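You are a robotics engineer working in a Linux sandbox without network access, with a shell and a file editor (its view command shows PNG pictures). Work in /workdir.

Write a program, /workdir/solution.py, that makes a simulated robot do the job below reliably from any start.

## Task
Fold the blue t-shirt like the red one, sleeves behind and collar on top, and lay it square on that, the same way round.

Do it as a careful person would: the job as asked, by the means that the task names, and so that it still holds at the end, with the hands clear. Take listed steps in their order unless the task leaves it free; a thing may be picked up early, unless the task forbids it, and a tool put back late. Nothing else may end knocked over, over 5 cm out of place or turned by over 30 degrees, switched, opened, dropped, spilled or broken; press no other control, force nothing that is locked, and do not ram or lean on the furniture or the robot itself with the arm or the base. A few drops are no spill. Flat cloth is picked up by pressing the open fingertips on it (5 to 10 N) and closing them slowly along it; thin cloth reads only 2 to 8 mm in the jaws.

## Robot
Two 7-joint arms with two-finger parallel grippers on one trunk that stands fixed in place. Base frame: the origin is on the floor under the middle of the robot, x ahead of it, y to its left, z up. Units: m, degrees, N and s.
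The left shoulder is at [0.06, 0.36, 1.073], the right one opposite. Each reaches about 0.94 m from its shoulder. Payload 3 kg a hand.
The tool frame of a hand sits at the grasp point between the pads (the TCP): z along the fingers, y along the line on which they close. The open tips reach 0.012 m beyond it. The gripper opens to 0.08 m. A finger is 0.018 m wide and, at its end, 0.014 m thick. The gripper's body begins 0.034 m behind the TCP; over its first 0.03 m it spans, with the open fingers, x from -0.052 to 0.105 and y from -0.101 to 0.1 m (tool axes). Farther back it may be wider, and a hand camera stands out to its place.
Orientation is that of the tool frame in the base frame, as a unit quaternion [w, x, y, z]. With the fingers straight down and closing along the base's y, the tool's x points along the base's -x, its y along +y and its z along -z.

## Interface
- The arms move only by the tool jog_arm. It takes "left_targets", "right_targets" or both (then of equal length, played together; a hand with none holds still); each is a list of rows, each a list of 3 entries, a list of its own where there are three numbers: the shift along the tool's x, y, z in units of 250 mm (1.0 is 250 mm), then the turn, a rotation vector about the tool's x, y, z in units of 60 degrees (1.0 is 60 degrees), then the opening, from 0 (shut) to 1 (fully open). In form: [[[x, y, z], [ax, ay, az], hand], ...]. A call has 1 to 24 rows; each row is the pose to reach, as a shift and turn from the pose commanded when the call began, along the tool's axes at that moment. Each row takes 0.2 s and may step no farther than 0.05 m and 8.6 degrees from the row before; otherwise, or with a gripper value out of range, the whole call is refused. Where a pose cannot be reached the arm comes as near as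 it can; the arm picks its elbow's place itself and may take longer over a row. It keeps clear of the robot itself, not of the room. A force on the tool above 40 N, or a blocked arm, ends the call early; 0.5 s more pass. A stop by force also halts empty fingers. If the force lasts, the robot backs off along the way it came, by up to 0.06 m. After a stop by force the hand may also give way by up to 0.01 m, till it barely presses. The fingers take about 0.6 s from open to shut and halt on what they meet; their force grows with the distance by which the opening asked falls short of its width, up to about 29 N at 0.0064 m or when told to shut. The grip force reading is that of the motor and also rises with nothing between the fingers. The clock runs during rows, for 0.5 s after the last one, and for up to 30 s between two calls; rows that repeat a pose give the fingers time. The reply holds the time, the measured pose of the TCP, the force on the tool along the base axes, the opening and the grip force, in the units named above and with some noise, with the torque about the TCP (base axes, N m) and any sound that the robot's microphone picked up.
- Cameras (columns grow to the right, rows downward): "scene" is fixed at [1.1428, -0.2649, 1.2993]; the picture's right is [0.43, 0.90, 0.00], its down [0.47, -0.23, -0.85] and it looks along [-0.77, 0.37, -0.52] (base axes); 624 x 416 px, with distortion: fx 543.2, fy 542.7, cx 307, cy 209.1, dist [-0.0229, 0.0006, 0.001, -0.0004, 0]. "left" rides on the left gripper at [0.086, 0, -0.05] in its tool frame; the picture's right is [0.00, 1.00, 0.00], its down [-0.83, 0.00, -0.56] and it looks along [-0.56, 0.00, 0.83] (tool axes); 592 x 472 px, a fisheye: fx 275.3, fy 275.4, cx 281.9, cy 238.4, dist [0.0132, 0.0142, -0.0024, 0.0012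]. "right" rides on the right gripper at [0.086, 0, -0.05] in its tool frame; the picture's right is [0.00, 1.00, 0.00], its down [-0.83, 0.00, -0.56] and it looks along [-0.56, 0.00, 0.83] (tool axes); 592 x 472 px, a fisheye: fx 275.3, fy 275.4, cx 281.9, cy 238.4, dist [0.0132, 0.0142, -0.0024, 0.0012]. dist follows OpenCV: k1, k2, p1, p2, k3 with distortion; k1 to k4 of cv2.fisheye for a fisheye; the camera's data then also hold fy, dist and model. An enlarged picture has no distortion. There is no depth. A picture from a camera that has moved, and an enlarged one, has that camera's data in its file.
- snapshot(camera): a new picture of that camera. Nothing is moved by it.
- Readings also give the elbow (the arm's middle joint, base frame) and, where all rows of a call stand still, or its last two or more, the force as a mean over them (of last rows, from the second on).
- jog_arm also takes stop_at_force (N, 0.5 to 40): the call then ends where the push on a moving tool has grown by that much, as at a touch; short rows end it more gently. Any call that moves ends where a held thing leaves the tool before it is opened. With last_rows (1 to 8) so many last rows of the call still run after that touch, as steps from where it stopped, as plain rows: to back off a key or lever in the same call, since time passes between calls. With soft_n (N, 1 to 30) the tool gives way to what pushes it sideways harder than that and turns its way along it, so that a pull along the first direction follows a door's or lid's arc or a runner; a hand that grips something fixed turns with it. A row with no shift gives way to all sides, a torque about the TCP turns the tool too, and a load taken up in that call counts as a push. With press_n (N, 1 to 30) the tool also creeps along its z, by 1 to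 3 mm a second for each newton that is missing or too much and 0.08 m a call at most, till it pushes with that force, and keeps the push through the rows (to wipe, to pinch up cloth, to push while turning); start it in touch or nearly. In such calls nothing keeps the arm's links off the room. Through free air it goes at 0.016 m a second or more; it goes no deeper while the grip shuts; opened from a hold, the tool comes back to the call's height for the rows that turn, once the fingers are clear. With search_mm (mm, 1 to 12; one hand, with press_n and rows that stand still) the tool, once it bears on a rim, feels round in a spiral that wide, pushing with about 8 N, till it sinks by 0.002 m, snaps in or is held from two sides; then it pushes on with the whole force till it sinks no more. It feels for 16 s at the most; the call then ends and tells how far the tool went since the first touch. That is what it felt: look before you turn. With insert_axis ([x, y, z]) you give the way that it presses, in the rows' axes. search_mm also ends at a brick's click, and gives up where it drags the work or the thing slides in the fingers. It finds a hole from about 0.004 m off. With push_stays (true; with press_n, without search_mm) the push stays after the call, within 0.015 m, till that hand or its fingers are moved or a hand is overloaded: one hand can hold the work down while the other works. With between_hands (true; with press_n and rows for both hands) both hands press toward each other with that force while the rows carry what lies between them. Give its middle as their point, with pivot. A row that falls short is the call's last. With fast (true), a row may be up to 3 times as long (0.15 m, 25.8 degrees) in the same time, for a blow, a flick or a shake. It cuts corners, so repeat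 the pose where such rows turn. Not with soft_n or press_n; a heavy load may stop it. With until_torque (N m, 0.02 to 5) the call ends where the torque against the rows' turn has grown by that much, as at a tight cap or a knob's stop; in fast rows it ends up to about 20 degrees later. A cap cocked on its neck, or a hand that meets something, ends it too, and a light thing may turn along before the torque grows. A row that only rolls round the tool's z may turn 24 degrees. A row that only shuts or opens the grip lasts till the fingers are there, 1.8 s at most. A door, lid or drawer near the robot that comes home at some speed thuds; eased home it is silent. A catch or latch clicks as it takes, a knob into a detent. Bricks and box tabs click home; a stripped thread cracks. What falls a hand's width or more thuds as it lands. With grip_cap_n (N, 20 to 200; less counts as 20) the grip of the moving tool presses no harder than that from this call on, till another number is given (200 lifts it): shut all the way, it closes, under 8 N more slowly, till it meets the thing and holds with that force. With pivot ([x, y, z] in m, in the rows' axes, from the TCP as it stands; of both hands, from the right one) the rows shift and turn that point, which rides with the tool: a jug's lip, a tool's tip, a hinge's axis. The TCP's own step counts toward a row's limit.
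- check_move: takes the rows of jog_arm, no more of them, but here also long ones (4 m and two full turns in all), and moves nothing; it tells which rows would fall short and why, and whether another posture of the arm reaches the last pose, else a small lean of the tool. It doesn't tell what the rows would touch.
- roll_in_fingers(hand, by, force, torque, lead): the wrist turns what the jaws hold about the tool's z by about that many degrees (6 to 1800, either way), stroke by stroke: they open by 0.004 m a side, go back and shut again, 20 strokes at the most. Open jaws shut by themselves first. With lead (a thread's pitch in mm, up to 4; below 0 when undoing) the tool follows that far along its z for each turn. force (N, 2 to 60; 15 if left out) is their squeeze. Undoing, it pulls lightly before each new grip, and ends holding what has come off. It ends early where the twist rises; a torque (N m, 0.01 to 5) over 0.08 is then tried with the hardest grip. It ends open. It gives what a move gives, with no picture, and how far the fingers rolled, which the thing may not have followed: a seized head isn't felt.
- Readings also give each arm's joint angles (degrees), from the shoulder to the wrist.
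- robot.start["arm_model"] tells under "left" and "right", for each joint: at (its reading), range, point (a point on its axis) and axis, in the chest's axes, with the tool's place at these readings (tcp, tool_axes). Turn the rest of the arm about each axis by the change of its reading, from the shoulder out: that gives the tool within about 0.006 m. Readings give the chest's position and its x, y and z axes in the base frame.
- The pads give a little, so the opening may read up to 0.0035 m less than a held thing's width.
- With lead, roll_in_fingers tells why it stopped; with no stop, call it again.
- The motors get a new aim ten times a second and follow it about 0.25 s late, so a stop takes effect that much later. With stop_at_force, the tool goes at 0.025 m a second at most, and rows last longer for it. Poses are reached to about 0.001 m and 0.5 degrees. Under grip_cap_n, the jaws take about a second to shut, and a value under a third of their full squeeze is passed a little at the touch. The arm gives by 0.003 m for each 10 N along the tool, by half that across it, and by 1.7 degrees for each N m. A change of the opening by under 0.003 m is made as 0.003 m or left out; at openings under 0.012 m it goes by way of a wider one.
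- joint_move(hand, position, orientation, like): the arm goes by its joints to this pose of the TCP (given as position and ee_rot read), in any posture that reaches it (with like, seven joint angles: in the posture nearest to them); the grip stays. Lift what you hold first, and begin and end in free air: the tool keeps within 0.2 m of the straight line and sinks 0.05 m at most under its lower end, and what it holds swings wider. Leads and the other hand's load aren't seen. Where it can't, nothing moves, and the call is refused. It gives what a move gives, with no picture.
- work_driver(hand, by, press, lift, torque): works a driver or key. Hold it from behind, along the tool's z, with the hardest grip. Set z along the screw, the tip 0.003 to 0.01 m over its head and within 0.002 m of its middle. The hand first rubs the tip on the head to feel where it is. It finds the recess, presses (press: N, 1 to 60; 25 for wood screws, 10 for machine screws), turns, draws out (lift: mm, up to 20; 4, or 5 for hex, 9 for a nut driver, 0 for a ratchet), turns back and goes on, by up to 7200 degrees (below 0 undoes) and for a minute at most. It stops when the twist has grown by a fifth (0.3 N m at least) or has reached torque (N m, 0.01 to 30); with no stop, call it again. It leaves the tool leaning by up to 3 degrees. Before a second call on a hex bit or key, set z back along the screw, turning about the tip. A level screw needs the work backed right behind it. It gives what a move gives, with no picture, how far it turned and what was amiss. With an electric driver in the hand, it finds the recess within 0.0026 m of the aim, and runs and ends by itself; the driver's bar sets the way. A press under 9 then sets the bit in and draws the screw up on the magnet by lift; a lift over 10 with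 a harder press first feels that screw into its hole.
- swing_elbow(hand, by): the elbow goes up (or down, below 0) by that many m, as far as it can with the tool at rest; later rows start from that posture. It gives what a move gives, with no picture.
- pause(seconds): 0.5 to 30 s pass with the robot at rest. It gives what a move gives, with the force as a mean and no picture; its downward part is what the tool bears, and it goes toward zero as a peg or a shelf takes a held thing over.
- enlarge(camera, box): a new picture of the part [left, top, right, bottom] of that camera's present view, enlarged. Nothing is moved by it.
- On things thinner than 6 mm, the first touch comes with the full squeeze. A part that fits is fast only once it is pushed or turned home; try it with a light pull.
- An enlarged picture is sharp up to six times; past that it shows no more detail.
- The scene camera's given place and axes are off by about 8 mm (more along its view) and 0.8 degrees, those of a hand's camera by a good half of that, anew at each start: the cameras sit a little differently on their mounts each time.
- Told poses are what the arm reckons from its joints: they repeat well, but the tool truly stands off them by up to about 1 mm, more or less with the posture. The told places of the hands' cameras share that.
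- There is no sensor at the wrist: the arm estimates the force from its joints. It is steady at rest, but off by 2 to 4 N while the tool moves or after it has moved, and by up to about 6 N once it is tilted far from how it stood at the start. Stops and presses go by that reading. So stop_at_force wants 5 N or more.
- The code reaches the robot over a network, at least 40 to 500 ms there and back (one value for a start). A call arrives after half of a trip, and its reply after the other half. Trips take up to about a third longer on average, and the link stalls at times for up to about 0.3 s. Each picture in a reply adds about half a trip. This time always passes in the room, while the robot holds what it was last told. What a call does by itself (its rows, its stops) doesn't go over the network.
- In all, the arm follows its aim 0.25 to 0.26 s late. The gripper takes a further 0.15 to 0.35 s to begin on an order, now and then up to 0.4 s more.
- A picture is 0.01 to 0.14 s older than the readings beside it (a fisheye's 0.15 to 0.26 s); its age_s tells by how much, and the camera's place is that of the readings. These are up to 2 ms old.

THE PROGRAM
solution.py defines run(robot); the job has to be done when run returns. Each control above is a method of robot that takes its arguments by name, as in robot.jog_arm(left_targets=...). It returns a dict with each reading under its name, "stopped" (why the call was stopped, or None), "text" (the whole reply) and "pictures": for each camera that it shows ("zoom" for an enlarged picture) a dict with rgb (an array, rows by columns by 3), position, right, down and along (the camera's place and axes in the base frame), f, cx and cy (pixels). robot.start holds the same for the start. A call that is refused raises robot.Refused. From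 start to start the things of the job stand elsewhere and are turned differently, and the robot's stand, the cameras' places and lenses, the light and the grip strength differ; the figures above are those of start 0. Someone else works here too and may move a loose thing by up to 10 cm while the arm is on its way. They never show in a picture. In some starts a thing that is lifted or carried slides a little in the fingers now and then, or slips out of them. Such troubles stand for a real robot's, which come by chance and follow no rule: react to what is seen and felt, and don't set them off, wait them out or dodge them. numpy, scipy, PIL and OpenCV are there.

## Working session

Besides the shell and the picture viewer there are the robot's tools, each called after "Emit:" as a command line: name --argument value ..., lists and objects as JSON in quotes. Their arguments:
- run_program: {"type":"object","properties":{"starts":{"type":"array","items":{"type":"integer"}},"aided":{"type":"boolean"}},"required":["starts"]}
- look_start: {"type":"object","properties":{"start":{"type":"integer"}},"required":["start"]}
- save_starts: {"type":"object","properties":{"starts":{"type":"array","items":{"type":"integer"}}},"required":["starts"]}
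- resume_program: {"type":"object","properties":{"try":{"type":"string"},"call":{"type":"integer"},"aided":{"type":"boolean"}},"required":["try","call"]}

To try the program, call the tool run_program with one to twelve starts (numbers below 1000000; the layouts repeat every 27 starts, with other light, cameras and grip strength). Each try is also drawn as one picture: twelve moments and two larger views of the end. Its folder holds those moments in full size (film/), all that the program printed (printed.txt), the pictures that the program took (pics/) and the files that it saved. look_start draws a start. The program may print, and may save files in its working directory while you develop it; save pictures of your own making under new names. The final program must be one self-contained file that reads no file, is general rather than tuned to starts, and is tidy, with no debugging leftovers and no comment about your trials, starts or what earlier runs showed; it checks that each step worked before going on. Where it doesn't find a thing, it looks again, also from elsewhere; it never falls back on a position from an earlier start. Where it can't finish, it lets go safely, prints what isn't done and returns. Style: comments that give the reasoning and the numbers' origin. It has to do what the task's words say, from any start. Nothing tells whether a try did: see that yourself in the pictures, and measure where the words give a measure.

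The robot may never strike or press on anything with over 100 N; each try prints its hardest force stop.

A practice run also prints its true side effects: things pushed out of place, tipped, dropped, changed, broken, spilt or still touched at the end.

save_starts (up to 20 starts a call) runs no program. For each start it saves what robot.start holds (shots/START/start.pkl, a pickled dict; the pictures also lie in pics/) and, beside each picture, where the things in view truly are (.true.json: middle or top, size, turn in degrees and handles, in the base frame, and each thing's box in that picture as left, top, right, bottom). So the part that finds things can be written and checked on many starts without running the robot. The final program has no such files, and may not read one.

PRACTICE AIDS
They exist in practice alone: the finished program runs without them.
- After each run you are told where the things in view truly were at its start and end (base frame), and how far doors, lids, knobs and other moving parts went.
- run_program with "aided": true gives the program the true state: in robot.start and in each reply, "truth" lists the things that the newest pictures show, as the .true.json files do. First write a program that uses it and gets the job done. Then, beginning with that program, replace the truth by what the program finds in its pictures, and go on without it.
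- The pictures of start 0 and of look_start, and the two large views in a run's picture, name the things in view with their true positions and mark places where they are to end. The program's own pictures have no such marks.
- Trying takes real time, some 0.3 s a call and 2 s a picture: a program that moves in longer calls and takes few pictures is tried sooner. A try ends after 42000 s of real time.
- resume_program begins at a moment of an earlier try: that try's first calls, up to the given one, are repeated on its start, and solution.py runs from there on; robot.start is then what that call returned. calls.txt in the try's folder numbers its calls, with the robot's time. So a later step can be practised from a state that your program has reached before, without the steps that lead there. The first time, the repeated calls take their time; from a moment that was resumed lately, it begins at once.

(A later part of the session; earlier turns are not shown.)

```bash
cd /workdir && for s in 520 601 628 655; do echo == $s; grep "return_pile>slide_pile" runs/030_start$s/log.txt | grep -v "raise_el\|part_arms\|reach_out" | sed 's/ r\[.*w[0-9.]* e\[[^]]*\]//; s/, /,/g; s/return_pile>slide_pile>//' | cut -c1-170; done; tail -25 runs/030_start601/calls.txt | cut -c1-200; ls runs/030_start601/pics | tail -30 | tr '\n' ' '
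```

```text
== 520
146 [2127] t=298.2 travel>move n1 l[0.683,0.15,1.016] F0.4 w0.08 e[0.26,0.39,1.33,-28,28] 
149 [2130] t=305.2 travel>move n7F l[0.713,0.073,0.95] F-0.8 w0.08 e[0.32,0.23,1.22,21,50] 
150 [2133] t=311.0 travel>move n24 l[0.713,0.075,0.747] F-0.5 w0.08 e[0.35,0.21,1.11,23,70] 
151 [2168] t=315.1 move n16 l[0.76,0.301,0.749] F5.6 w0.08 e[0.37,0.32,1.17,4,58] 
152 [2177] t=316.4 move n1 l[0.755,0.279,0.746] F-1.6 w0.08 e[0.37,0.31,1.16,6,59] 
== 601
139 [1939] t=243.7 travel>move n1 l[0.661,0.055,1.017] F-1.0 w0.0798 e[0.26,0.27,1.32,18,28] 
142 [1943] t=249.3 travel>move n7F l[0.645,-0.003,0.952] F-3.0 w0.0798 e[0.28,0.2,1.25,32,43] 
143 [1947] t=254.9 travel>move n24 l[0.644,-0.001,0.748] F-3.0 w0.0798 e[0.32,0.17,1.14,34,63] 
144 [2012] t=258.8 move n22 l[0.717,0.212,0.752] F-4.8 w0.0798 e[0.34,0.26,1.2,19,53] !! stopped in row 17 (left hand): the force on the tool passed its limit at 40 N (th
145 [2018] t=260.3 move n1 l[0.708,0.185,0.752] F-3.3 w0.0798 e[0.34,0.25,1.19,21,54] 
149 [2022] t=264.7 travel>move n1 l[0.744,0.244,1.016] F-3.2 w0.0798 e[0.29,0.32,1.3,6,31] 
152 [2025] t=269.4 travel>move n7F l[0.732,0.183,0.951] F-4.5 w0.0798 e[0.31,0.26,1.27,19,39] 
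153 [2028] t=274.8 travel>move n24 l[0.732,0.185,0.748] F-2.3 w0.0798 e[0.35,0.25,1.16,20,60] 
154 [2051] t=276.9 move n8 l[0.758,0.299,0.753] F6.3 w0.0798 e[0.36,0.29,1.18,12,57] 
155 [2055] t=277.7 move n1 l[0.752,0.278,0.747] F-3.4 w0.0798 e[0.36,0.29,1.17,13,58] 
== 628
147 [2222] t=276.9 travel>move n1 l[0.723,0.121,1.017] F0.6 w0.0801 e[0.31,0.32,1.28,-3,39] 
150 [2226] t=284.1 travel>move n7F l[0.723,0.066,0.952] F-0.8 w0.0801 e[0.31,0.2,1.2,32,53] 
151 [2230] t=290.3 travel>move n24 l[0.72,0.059,0.747] F0.3 w0.0801 e[0.33,0.18,1.08,32,75] 
152 [2262] t=294.6 move n17 l[0.761,0.287,0.753] F-0.7 w0.0798 e[0.36,0.27,1.17,17,59] !! stopped in row 17 (left hand): the force on the tool passed its limit at 40 N (t
153 [2266] t=295.6 move n1 l[0.757,0.261,0.753] F0.9 w0.0801 e[0.36,0.26,1.16,19,60] 
== 655
148 [2028] t=272.6 travel>move n1 l[0.682,0.153,1.015] F-1.2 w0.0799 e[0.21,0.27,1.35,42,18] 
151 [2032] t=279.7 travel>move n7F l[0.718,0.071,0.95] F0.6 w0.0799 e[0.28,0.16,1.2,50,53] 
152 [2036] t=285.9 travel>move n24 l[0.718,0.069,0.746] F1.4 w0.0799 e[0.31,0.15,1.09,45,74] 
153 [2053] t=287.7 move n16 l[0.728,0.124,0.745] F1.6 w0.0799 e[0.31,0.16,1.12,45,69] !! stopped in row 6 (left hand): the force on the tool passed its limit at 40 N (the
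154 [2059] t=288.7 move n1 l[0.724,0.099,0.745] F1.4 w0.0799 e[0.31,0.15,1.11,45,71] 
158 [2063] t=294.4 travel>move n1 l[0.733,0.159,1.015] F0.0 w0.0799 e[0.27,0.24,1.29,38,34] 
161 [2066] t=300.2 travel>move n6F l[0.736,0.109,0.95] F0.5 w0.0799 e[0.29,0.18,1.21,45,52] 
162 [2069] t=306.5 travel>move n24 l[0.734,0.105,0.745] F3.0 w0.0799 e[0.32,0.17,1.09,42,73] 
163 [2101] t=310.0 move n14 l[0.764,0.302,0.746] F1.5 w0.0799 e[0.35,0.22,1.15,33,64] 
164 [2104] t=310.9 move n1 l[0.76,0.278,0.745] F1.2 w0.0799 e[0.34,0.21,1.15,34,64] 
134 240.6 s pause
135 240.6 s snapshot
136 241.6 s jog_arm
137 242.7 s pause
138 242.7 s snapshot
139 243.7 s jog_arm
140 244.5 s swing_elbow
141 246.6 s jog_arm
142 249.3 s jog_arm
143 254.9 s jog_arm
144 258.8 s jog_arm
145 260.3 s jog_arm
146 262.6 s jog_arm
147 263.7 s pause
148 263.7 s snapshot
149 264.7 s jog_arm
150 265.5 s swing_elbow
151 267.4 s jog_arm
152 269.4 s jog_arm
153 274.8 s jog_arm
154 276.9 s jog_arm
155 277.7 s jog_arm
156 280.0 s jog_arm
157 281.1 s pause
158 281.1 s snapshot
096_left.json 096_left.png 100_left.json 100_left.png 106_left.json 106_left.png 107_right.json 107_right.png 121_left.json 121_left.png 125_right.json 125_right.png 136_left.json 136_left.png 142_left.json 142_left.png 143_right.json 143_right.png 152_left.json 152_left.png 153_right.json 153_right.png 161_left.json 161_left.png 164_left.json 164_left.png 175_left.json 175_left.png 186_left.json 186_left.png 
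```

```bash
cd /workdir && ls && wc -l src/*.py && cat solution.py && cat wrap.py
```

```text
__pycache__
an.py
base.py
dev.py
ex.py
exp008.py
exp010.py
fin.py
fitc.py
fold.py
fold_old.py
good_025.py
hooks.py
kin.py
lay.py
lg.sh
lib0.py
mont.py
pics
runs
shots
sm.sh
solution.py
src
src_018
src_019
src_020
src_023
src_025
src_026
src_026b
src_029
src_030
src_030b
start0
sub.py
t1.py
t10.py
t11.py
t12.py
t13.py
t14.py
t15.py
t16.py
t17.py
t18.py
t19.py
t2.py
t20.py
t21.py
t22.py
t23.py
t24.py
t25.py
t26.py
t27.py
t28.py
t29.py
t3.py
t30.py
t31.py
t32.py
t33.py
t34.py
t35.py
t36.py
t37.py
t38.py
t39.py
t4.py
t40.py
t41.py
t42.py
t43.py
t44.py
t5.py
t6.py
t7.py
t8.py
t9.py
tmp
tv.py
v10.py
v10c.py
v11.py
v11b.py
wrap.py
  102 src/a_head.py
  505 src/b_vision.py
  172 src/c_arms.py
  256 src/d_plan.py
  530 src/e_steps.py
 1565 total
import sys
sys.path.insert(0,'/workdir')
import wrap, hooks
def run(robot): wrap.main(robot,open('/workdir/fold.py').read(),lambda F,r,k: hooks.meet_test(F,r,k,110))
"""dev wrapper: logs calls and truth"""
import sys, os, time, traceback, pickle, glob, types, numpy as np
class Spy:
    def __init__(s, robot): s._r=robot; s.start=robot.start; s.Refused=robot.Refused; s.t0=time.time(); s.n=0; s.log=[]
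    def __getattr__(s,name):
        f=getattr(s._r,name)
        def call(**kw):
            r=f(**kw); s.n+=1
            st=[x.name for x in traceback.extract_stack()[:-1] if x.filename=='fold'][1:]
            st='>'.join(x for x in st if x[0]!='<' and x not in('play',))
            if name=='check_move': return r
            if name=='snapshot':
                t=[t for t in r.get('truth',[]) if 'blue' in t['name']]
                fn=sorted(glob.glob('pics/*.png'))[-1]
                print(f'   {s.n} {fn} {st}',*( [t[0]['own_corners'],t[0]['neck'],t[0]['lies_open'],t[0]['top_z']] if t else []))
                s.log.append((fn,st,{k:v for k,v in r.items() if k!='pictures'}))
                pickle.dump(s.log,open('snaps.pkl','wb'))
            else:
                n=len(kw.get('left_targets') or kw.get('right_targets') or [])
                extra=[l for l in r['text'].split('\n') if ':' not in l or 'short' in l]
                print(f"{s.n} [{time.time()-s.t0:.0f}] t={r['t']} {st} n{n}{'F' if kw.get('fast') else ''}",*[f"{h[0]}{np.round(r[h+'_position'],3).tolist()} F{r[h+'_force'][2]} w{r[h+'_width']} e{np.round(r[h+'_elbow'],2).tolist()+np.round(r[h+'_joint angles'][:2]).astype(int).tolist()}" for h in ('left','right')],('!! '+str(r['stopped'])) if r['stopped'] else '',*['!! '+e for e in extra if e.strip()])
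            return r
        return call
def main(robot, source, hook=None):
    sys.stdout=open('log.txt','w',buffering=1)
    open('fold_used.py','w').write(source)
    F=types.ModuleType('fold'); sys.modules['fold']=F
    try:
        exec(compile(source,'fold','exec'),F.__dict__)
        k=int(os.getcwd().split('start')[-1].split('_')[0]); init=F.Folder.__init__
        def keep(self,r): init(self,r); F.me=self
        F.Folder.__init__=keep
        spy=Spy(robot)
        if not (hook and hook(F,spy,k)): F.run(spy)
    except Exception: print(traceback.format_exc())
    try: pickle.dump({a:b for a,b in F.me.__dict__.items() if a not in('arms','survey_pics')},open('state.pkl','wb'))
    except Exception as e: print(e)
    sys.stdout=sys.__stdout__
```

```bash
cd /workdir && cat src/a_head.py src/d_plan.py
```

```text
"""Fold the blue t-shirt like the red one and lay it on the pile.

Cloth slides on the table, so every fold is made in the air, by gravity:
  1. spread: take a cuff, find the other cuff on the hanging shirt, pull the
     two apart and lay the shirt down with its front up;
  2. halve: lift it by the line half way between collar and hem and lay it down
     doubled, collar half on top;
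  3. stack: lift it by the line that becomes one side of the parcel, so that this
     side's sleeve falls behind, and lay it on the pile with a stroke out and back
     that leaves the other side and sleeve underneath.
Every stage is measured from above before the next one is begun. A pile that stands
too far off for both hands is slid nearer for the last stage and then back to its place.
Lengths are in m, angles in degrees, in the base frame unless said otherwise.
"""
from collections import namedtuple
from contextlib import suppress
from itertools import combinations, product

import cv2
import numpy as np
from scipy.ndimage import gaussian_filter, maximum_filter
from scipy.optimize import least_squares
from scipy.signal import find_peaks
from scipy.spatial.transform import Rotation

HANDS = ('left', 'right')
OTHER = {'left': 'right', 'right': 'left'}
SIGN = {'left': 1, 'right': -1}
SHOULDER = {h: np.array([0.06, 0.36 * SIGN[h], 1.073]) for h in HANDS}
TIP = 0.012            # the finger tips reach this far beyond the TCP
UP = np.array([0.0, 0.0, 1.0])

# The shirt, measured lying flat.
BODY = 0.315           # width
LENGTH = 0.229         # from the collar to a fold half way down
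CUFF = 0.092           # length of a sleeve's open end
SPAN = 0.48            # between the sleeves' tips
DISC = 0.077           # diameter of the orange print on the centre line of the front
CREASE = 0.05          # half way from collar to hem lies this far below the print's middle
NECK = 0.104           # the collar's seam dips to this far above the print's middle
LAYER = 0.005          # one layer holds the pressing tips this far off the table


class Failed(Exception):
    """A step did not do what it should; the message says what."""


class FaceDown(Failed):
    """The shirt lies flat, but shows its back."""


class Moved(Failed):
    """The shirt is no longer where it was seen; a new look is enough."""


# ---------------------------------------------------------------- plane geometry

def unit(angle):
    return np.array([np.cos(np.radians(angle)), np.sin(np.radians(angle))])


def bearing(v):
    return float(np.degrees(np.arctan2(v[1], v[0])))


def wrap(angle, about=0.0):
    return (angle - about + 180) % 360 - 180 + about


def at(xy, z):
    return np.array([xy[0], xy[1], z])


class Frame(namedtuple('Frame', 'origin angle')):
    """Axes on the table. On a shirt, 'ahead' is towards the collar."""

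    def axes(self):
        return np.array([unit(self.angle), unit(self.angle + 90)])

    def world(self, ahead_left):
        return self.origin + np.asarray(ahead_left, float) @ self.axes()

    def local(self, xy):
        return (np.asarray(xy)[..., :2] - self.origin) @ self.axes().T

    def moved(self, ahead, left=0.0, turn=0.0):
        return Frame(self.world((ahead, left)), self.angle + turn)


class Slab(namedtuple('Slab', 'frame half top')):
    """A level rectangle: the table top or the top of the pile."""

    def outside(self, xy, corner=0.0):
        """Distance from the outline (its corners rounded by a radius), below zero within it."""
        d = np.abs(self.frame.local(xy)) - self.half + corner
        return np.linalg.norm(np.maximum(d, 0), axis=-1) + np.minimum(d.max(-1), 0) - corner

    def past_far_side(self, xy):
        """Distance beyond the long side across from the robot, where a chair may stand against it."""
        k = self.half.argmin()
        return -np.sign(self.frame.local(np.zeros(2))[k]) * self.frame.local(xy)[..., k] - self.half[k]


# ---------------------------------------------------------------- planning

# A stroke lays held cloth down. Its rows: how far the hands are from their last place, along the way
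# in which the cloth is to lie; the TCP's height; how far the finger tips are tilted that way.
# Spreading: the hem hangs beyond the table's edge and the body is drawn up over it, or else the
# hem is set down first and the rest is drawn out of it.
SPREAD_OVER_EDGE = [(-0.25, 0.40, 0), (-0.26, 0.18, 0), (-0.24, 0.14, 0), (-0.13, 0.09, 15), (0, 0.07, 25),
                    (0, 0.047, 25)]
SPREAD_ON_TOP = [(-0.28, 0.40, 0), (-0.28, 0.24, 0), (-0.25, 0.20, 0), (-0.13, 0.10, 15), (0, 0.07, 25),
                 (0, 0.047, 25)]
# Halving: collar and hem hang 0.22 below the hands, touch down together, and the hands go back by as much.
HALVE = [(0.24, 0.29, 30), (0.235, 0.222, 30), (0.075, 0.087, 25), (0, 0.027, 25)]
# Stacking: the far sleeve touches down, the hands lay the far side out to the pile's far edge, then
# turn back over it. Going a little past that edge makes up for the cloth that the bend takes up.
STACK = [(0.038, 0.37, 0), (0.038, 0.335, 0), (0.128, 0.25, 0), (0.188, 0.19, 0), (0.158, 0.155, 10),
         (0.068, 0.075, 30), (0, 0.024, 30)]
HALF_HOLD = 0.137      # for halving, the hands are this far from the centre line: 0.02 within the seams
SIDE_HOLD = 0.094      # for stacking, this far: half the pile's width
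PARCEL = 0.025         # thickness of the folded shirt
CHAIR = 0.22           # a chair's back may rise this far over the table
SLANT = 42             # fingers so slanted push the pile with the gripper's body clear of table and parcel
FEASIBLE = 3.0         # the cost above which a pose is taken to be out of reach

LEANS, TILTS = (a.ravel() for a in np.meshgrid([-28, -21, -14, -7, 0, 5, 10, 14], np.arange(-50, 51, 5)))
WRISTS = {h: orient(0, LEANS, SIGN[h] * TILTS) for h in HANDS}


def end_holds(length=LENGTH):
    """For stacking, the hands' distances from the fold: at both ends of the line that they lift.

    That line reaches 0.205, but the longer the collar's half, the shorter the hem's half below it.
    """
    return np.array([0.018, min(0.183, 0.42 - length)])


class Planner:
    """Chooses where on the table each stage is done, and the hands' poses for it."""

    def __init__(self, table, pile):
        self.table, self.pile = table, pile

    def postures(self, hand, p, yaw, lean, tilt, pinch):
        """The 25 cheapest ways for a hand to be at p: costs, poses and balls."""
        pick = np.flatnonzero(TILTS == 0) if pinch else np.arange(len(TILTS))    # both tips must press
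        rots = Rotation.from_euler('z', yaw, degrees=True).as_matrix() @ WRISTS[hand][pick]
        hull = p + HULL @ rots.transpose(0, 2, 1)
        body, off_pile = HULL[:, 2] < 0, self.pile.outside(hull)
        ground = np.where(off_pile < np.where(body, 0.02, 0.009), self.pile.top + 0.004, self.table.top)
        if not pinch:                         # a body that comes down on the parcel drags it along
            ground += PARCEL * body * (off_pile < 0)
        lift = np.maximum(ground + 0.002 - hull[..., 2], 0).max(1)
        places = p + lift[:, None] * UP * (not pinch)
        stretch, balls = arm_shape(hand, places, rots)
        off_shoulder = np.linalg.norm((balls - SHOULDER[OTHER[hand]])[..., :2], axis=-1) - BALL_RADII - SHOULDER_RADIUS
        low = hull[..., 2] < self.table.top + CHAIR
        cost = (np.hypot(LEANS[pick] - lean, TILTS[pick] - tilt) / 80 + lift / (0.002 if pinch else 0.06)
                + strain(hand, p, yaw, stretch) + crowding(off_shoulder.min(1))
                + 200 * (low * self.table.past_far_side(hull).clip(0)).max(1))
        best = np.argsort(cost)[:25]
        poses = [Pose(places[i], yaw, LEANS[pick[i]], SIGN[hand] * TILTS[pick[i]], 0.0) for i in best]
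        return cost[best], poses, balls[best]

    def pair(self, ends, z, tilt=0.0, pinch=False):
        """Cost and poses for the hands at two points (left, right), facing each other.

        So turned, their jaws close across the line between them and their cameras are outside.
        """
        yaw, span = bearing(ends[0] - ends[1]), np.linalg.norm(ends[0] - ends[1])
        lean = 10 if span < 0.2 else 0        # leaning apart gives the wrists room
        (cl, pl, bl), (cr, pr, br) = (self.postures(h, at(end, z), yaw + 90 + 90 * SIGN[h], lean, tilt, pinch)
                                      for h, end in zip(HANDS, ends))
        gaps = np.linalg.norm(bl[:, None, :, None] - br[None, :, None], axis=-1) - BALL_RADII - BALL_RADII[:, None]
        cost = cl[:, None] + cr + crowding(gaps.min((2, 3)) + 0.012 * pinch)     # at rest they need less room
        i, j = np.unravel_index(cost.argmin(), cost.shape)
        return cost[i, j], {'left': pl[i], 'right': pr[j]}

    def stroke(self, rows, ends, way, floor):
        """Worst cost and stations of a stroke that ends with the hands at two points."""
        sense = np.sign(way @ unit(bearing(ends[0] - ends[1]) - 90))
        pairs = [self.pair(ends + offset * way, floor + height, sense * tilt) for offset, height, tilt in rows]
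        costs = [cost for cost, _ in pairs]
        return (max(costs) + costs[-1]) / 2, [station for _, station in pairs]

    def carry(self, start, goal, z):
        """Stations that take a held line from two points to two others, level and at its length."""
        angles = [wrap(bearing(e[0] - e[1]), 90) for e in (start, goal)]
        span = np.linalg.norm(goal[0] - goal[1])
        stations = []
        for f in np.linspace(0, 1, 3 + int(abs(angles[1] - angles[0]) / 25))[:-1]:
            half = unit(angles[0] + f * (angles[1] - angles[0])) * span / 2
            stations.append(self.pair((1 - f) * start.mean(0) + f * goal.mean(0) + [half, -half], z)[1])
        return stations

    def spreading(self, frame, span):
        over_edge = (self.table.outside(frame.world([(-0.235, 0.16), (-0.235, -0.16)])) > 0).all()
        return self.stroke(SPREAD_OVER_EDGE if over_edge else SPREAD_ON_TOP,
                           frame.world([(0, span / 2), (0, -span / 2)]), unit(frame.angle), self.table.top)

    def halving(self, frame):
        ends = frame.world([(0.005, HALF_HOLD + 0.002), (0.005, -HALF_HOLD - 0.002)])
        return self.stroke(HALVE, ends, unit(frame.angle), self.table.top)

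    def pinching(self, ends, layers=1):
        return self.pair(ends, self.table.top + TIP + layers * LAYER, pinch=True)

    def stacking(self, side, order, length=LENGTH):
        # Let go, the held edge comes to lie 0.017 beyond the hands.
        along = (end_holds(length) + np.array([-0.0015, 0.0015]) - length / 2 + 0.007)[::order]
        ends = self.pile.frame.world([(a, side * (SIDE_HOLD - 0.017)) for a in along])
        return self.stroke(STACK, ends, -side * unit(self.pile.frame.angle + 90), self.pile.top)

    def stacking_costs(self):
        """For each choice of the held side (+1: the shirt's left in its frame) and of the hands' order."""
        return {(side, order): self.stacking(side, order)[0] for side in (1, -1) for order in (1, -1)}

    def slid(self, shift):
        return self.pile._replace(frame=self.pile.frame.moved(*shift))

    def pile_shift(self):
        """The slide (ahead, left, turn) that brings the pile within reach of both hands; mostly none."""
        def cost(shift):
            pile = self.slid(shift)
            there = Planner(self.table, pile)
            # Two ways to stack should be good: the doubled shirt may be out of reach for one.
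            return (sorted(there.stacking_costs().values())[1] + abs(shift[1])
                    + there.pushing(there.shift_to(self.pile.frame.origin), SLANT)[0]
                    + 100 * max(self.table.outside(pile.frame.origin) + pile.half[0], 0))
        if min(self.stacking_costs().values()) < FEASIBLE:
            return np.zeros(3)
        # The tips' friction lets upright fingers push 9 degrees off square to the pile's side.
        inward = np.sign(self.pile.frame.local(np.zeros(2))[1])
        return min((np.r_[inward * way * unit(90 + skew), skew + turn] for way in np.arange(0.06, 0.31, 0.04)
                    for skew in (-12, -6, 0, 6, 12) for turn in (-9, 9)), key=cost)

    def shift_to(self, goal):
        """The slide that takes the pile to a spot beside it, with its side turned square to the way."""
        ahead, left = self.pile.frame.local(goal)
        skew = np.clip(bearing(np.sign(left) * np.array([left, -ahead])), -14, 14)
        return np.r_[left / unit(skew)[0] * unit(90 + skew), skew]

    def pushing(self, shift, slant):
        """Cost, hand and poses (clear of the pile, then at the end) to slide it with the open fingers.

        The tips stand either side of the line through the pile's middle, so that it lines up with them,
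        and 5 mm over the table, to take its lowest shirt along.
        """
        sense, frame = np.sign(shift[1]), self.pile.frame
        way = unit(bearing(shift))
        places = [at(frame.world(s - way * (self.pile.half[1] + TIP)), self.table.top + TIP + 0.005)
                  for s in (-0.025 * way, shift[:2])]
        ways = []
        for hand, flip in product(HANDS, (-1,) if slant else (1, -1)):     # the camera must not dip
            yaw, lean = frame.angle + shift[2] + 90 * sense * flip, slant * flip
            cost = max(strain(hand, p, yaw, arm_shape(hand, p, orient(yaw, lean))[0])
                       + abs(wrap(yaw - easy_yaw(hand, p))) / 300 for p in places)
            ways.append((cost, hand, [Pose(p, yaw, lean, 0, 1.0) for p in places]))
        return min(ways, key=lambda way: way[0])

    def side_hold(self, frame, stacking_costs, length=LENGTH):
        """The cheapest way to take the doubled shirt and stack it: cost, side, order, the two points."""
        ways = []
        for (side, order), cost in stacking_costs.items():
            if cost < min(stacking_costs.values()) + 1.5:
                ends = frame.world([(a, side * SIDE_HOLD) for a in end_holds(length)[::order]])
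                ways.append((cost + self.pinching(ends, 2)[0], side, order, ends))
        return min(ways, key=lambda way: way[0])

    def search(self, rough, exact):
        """The best frame on the table: all are weighed roughly, the most promising exactly."""
        grid = [np.arange(-h, h, 0.015) for h in self.table.half]
        origins = self.table.frame.world(np.stack(np.meshgrid(*grid), -1).reshape(-1, 2))
        angles = [a for a in wrap(self.table.frame.angle + np.arange(0, 360, 7.5)) if abs(a) < 95]
        costs = np.array([rough(lambda points, a=a: origins[:, None] + Frame(0, a).world(points)) for a in angles])
        lying, reaching = costs[:, 0], costs[:, 1]
        # Counting the rank within a heading keeps one heading's many near-equal places from crowding out the rest.
        promise = lying + reaching + 0.02 * (lying + reaching).argsort(1).argsort(1)
        found = []
        for n in np.argsort(promise, axis=None)[:400]:
            i, j = np.unravel_index(n, lying.shape)
            frame = Frame(origins[j], angles[i])
            found.append((lying[i, j] + exact(frame), frame))
        return min(found, key=lambda f: f[0])

    def hindrance(self, points, off_table, on_pile, shift=np.zeros(3)):
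        """Cost of cloth at these points, by the metre that it lies off the table or in the pile's way."""
        room = np.min([self.slid(f * shift).outside(points) for f in ((0, 0.5, 1) if shift.any() else (0,))], 0)
        return (off_table * np.maximum(self.table.outside(points, corner=0.08) + 0.015, 0).max(1)
                + on_pile * np.maximum(0.02 - room, 0).max(1))

    def far_off(self, ends, easy):
        """Rough cost of the hands' (left, right) distance from their shoulders."""
        reach = np.linalg.norm(ends - [SHOULDER[h][:2] for h in HANDS], axis=-1)
        return (8 * np.maximum(reach - easy, 0) + 8 * np.maximum(0.38 - reach, 0)).sum(1)

    def in_the_room(self, points):
        """Cost of hands that leave the table, except towards the robot: other furniture may be there."""
        out = self.table.outside(points)
        away = self.table.outside(1.1 * points) > out
        return (30 * np.maximum(out - 0.02, 0) * away + 30 * np.maximum(0.27 - points[..., 0], 0)).max(1)

    def place_to_spread(self):
        """Where the line between the sleeves' tips is to come down."""
        def rough(world):
            over = self.table.outside(world([(-0.235, 0.16), (-0.235, -0.16)]))
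            lying = (self.hindrance(world(patch(-0.15, 0, 0.16)), 60, 60)
                     + self.hindrance(world(patch(-0.06, 0.01, 0.235)), 5, 10)
                     + self.hindrance(world(patch(-0.3, -0.15, 0.16)), 0, 10)
                     + 0.5 * (over.min(1) < 0) + 3 * np.ptp(np.maximum(over, -0.08), axis=1)
                     + 10 * np.maximum(over.max(1) - 0.05, 0)
                     + self.in_the_room(world(patch(-0.27, 0, 0.22))))
            return lying, (self.far_off(world([(0, 0.22), (0, -0.22)]), 0.8)
                           + self.far_off(world([(-0.27, 0.22), (-0.27, -0.22)]), 0.8)
                           + 2 * self.far_off(world([(-0.1, HALF_HOLD), (-0.1, -HALF_HOLD)]), 0.76))

        def exact(frame):
            # The shirt comes to rest within about 0.02 of its place, and must be in reach there.
            return self.spreading(frame, 0.445)[0] + max(
                self.pinching(frame.world([(-0.09, s + HALF_HOLD), (-0.09, s - HALF_HOLD)]))[0]
                for s in (0.012, -0.012))
        return self.search(rough, exact)

    def place_to_halve(self, shift):
        """Where the middle of the fold is to come down, out of the way of a pile that is to be slid."""
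        stacking_costs = Planner(self.table, self.slid(shift)).stacking_costs()

        def rough(world):
            # What lies between the lines to lift it by must be flat; sides and sleeves matter less.
            lying = (self.hindrance(world(patch(0, 0.23, 0.11)), 60, 60, shift)
                     + self.hindrance(world(patch(0, 0.22, 0.16)), 10, 25, shift)
                     + self.hindrance(world(patch(0.04, 0.25, 0.2)), 3, 10, shift))
            holds = [self.far_off(world([(a, side * SIDE_HOLD) for a in end_holds()[::order]]), 0.73) + cost
                     for (side, order), cost in stacking_costs.items()]
            return lying, self.far_off(world([(0.24, HALF_HOLD), (0.24, -HALF_HOLD)]), 0.8) + np.min(holds, 0)

        def exact(frame):
            return (self.halving(frame)[0] + self.side_hold(frame.moved(0.01), stacking_costs)[0]
                    + abs(wrap(frame.angle - self.pile.frame.angle)) / 300)
        return self.search(rough, exact)


def bare_spot(table, things, hands=HANDS):
    """A place on the table, in easy reach, well clear of its edges and of the things."""
    grid = np.stack(np.meshgrid(*[np.arange(-h, h, 0.02) for h in table.half]), -1).reshape(-1, 2)
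    xy = table.frame.world(grid)
    room = np.min([-table.outside(xy, 0.08), -table.past_far_side(xy) - 0.1]
                  + [np.linalg.norm(xy - t, axis=1) - 0.13 for t in things], 0)
    reach = np.min([np.linalg.norm(xy - SHOULDER[h][:2], axis=1) for h in hands], 0)
    return xy[np.argmax(np.minimum(room, 0.15) - np.maximum(np.abs(reach - 0.55) - 0.17, 0) - 0.01 * reach)]


def patch(back, front, half_width):
    """Points on the outline of a stretch of the shirt, no more than 0.06 apart."""
    return [(a, y) for a in np.linspace(back, front, 5) for y in np.linspace(-half_width, half_width, 9)
            if a in (back, front) or abs(y) == half_width]
```

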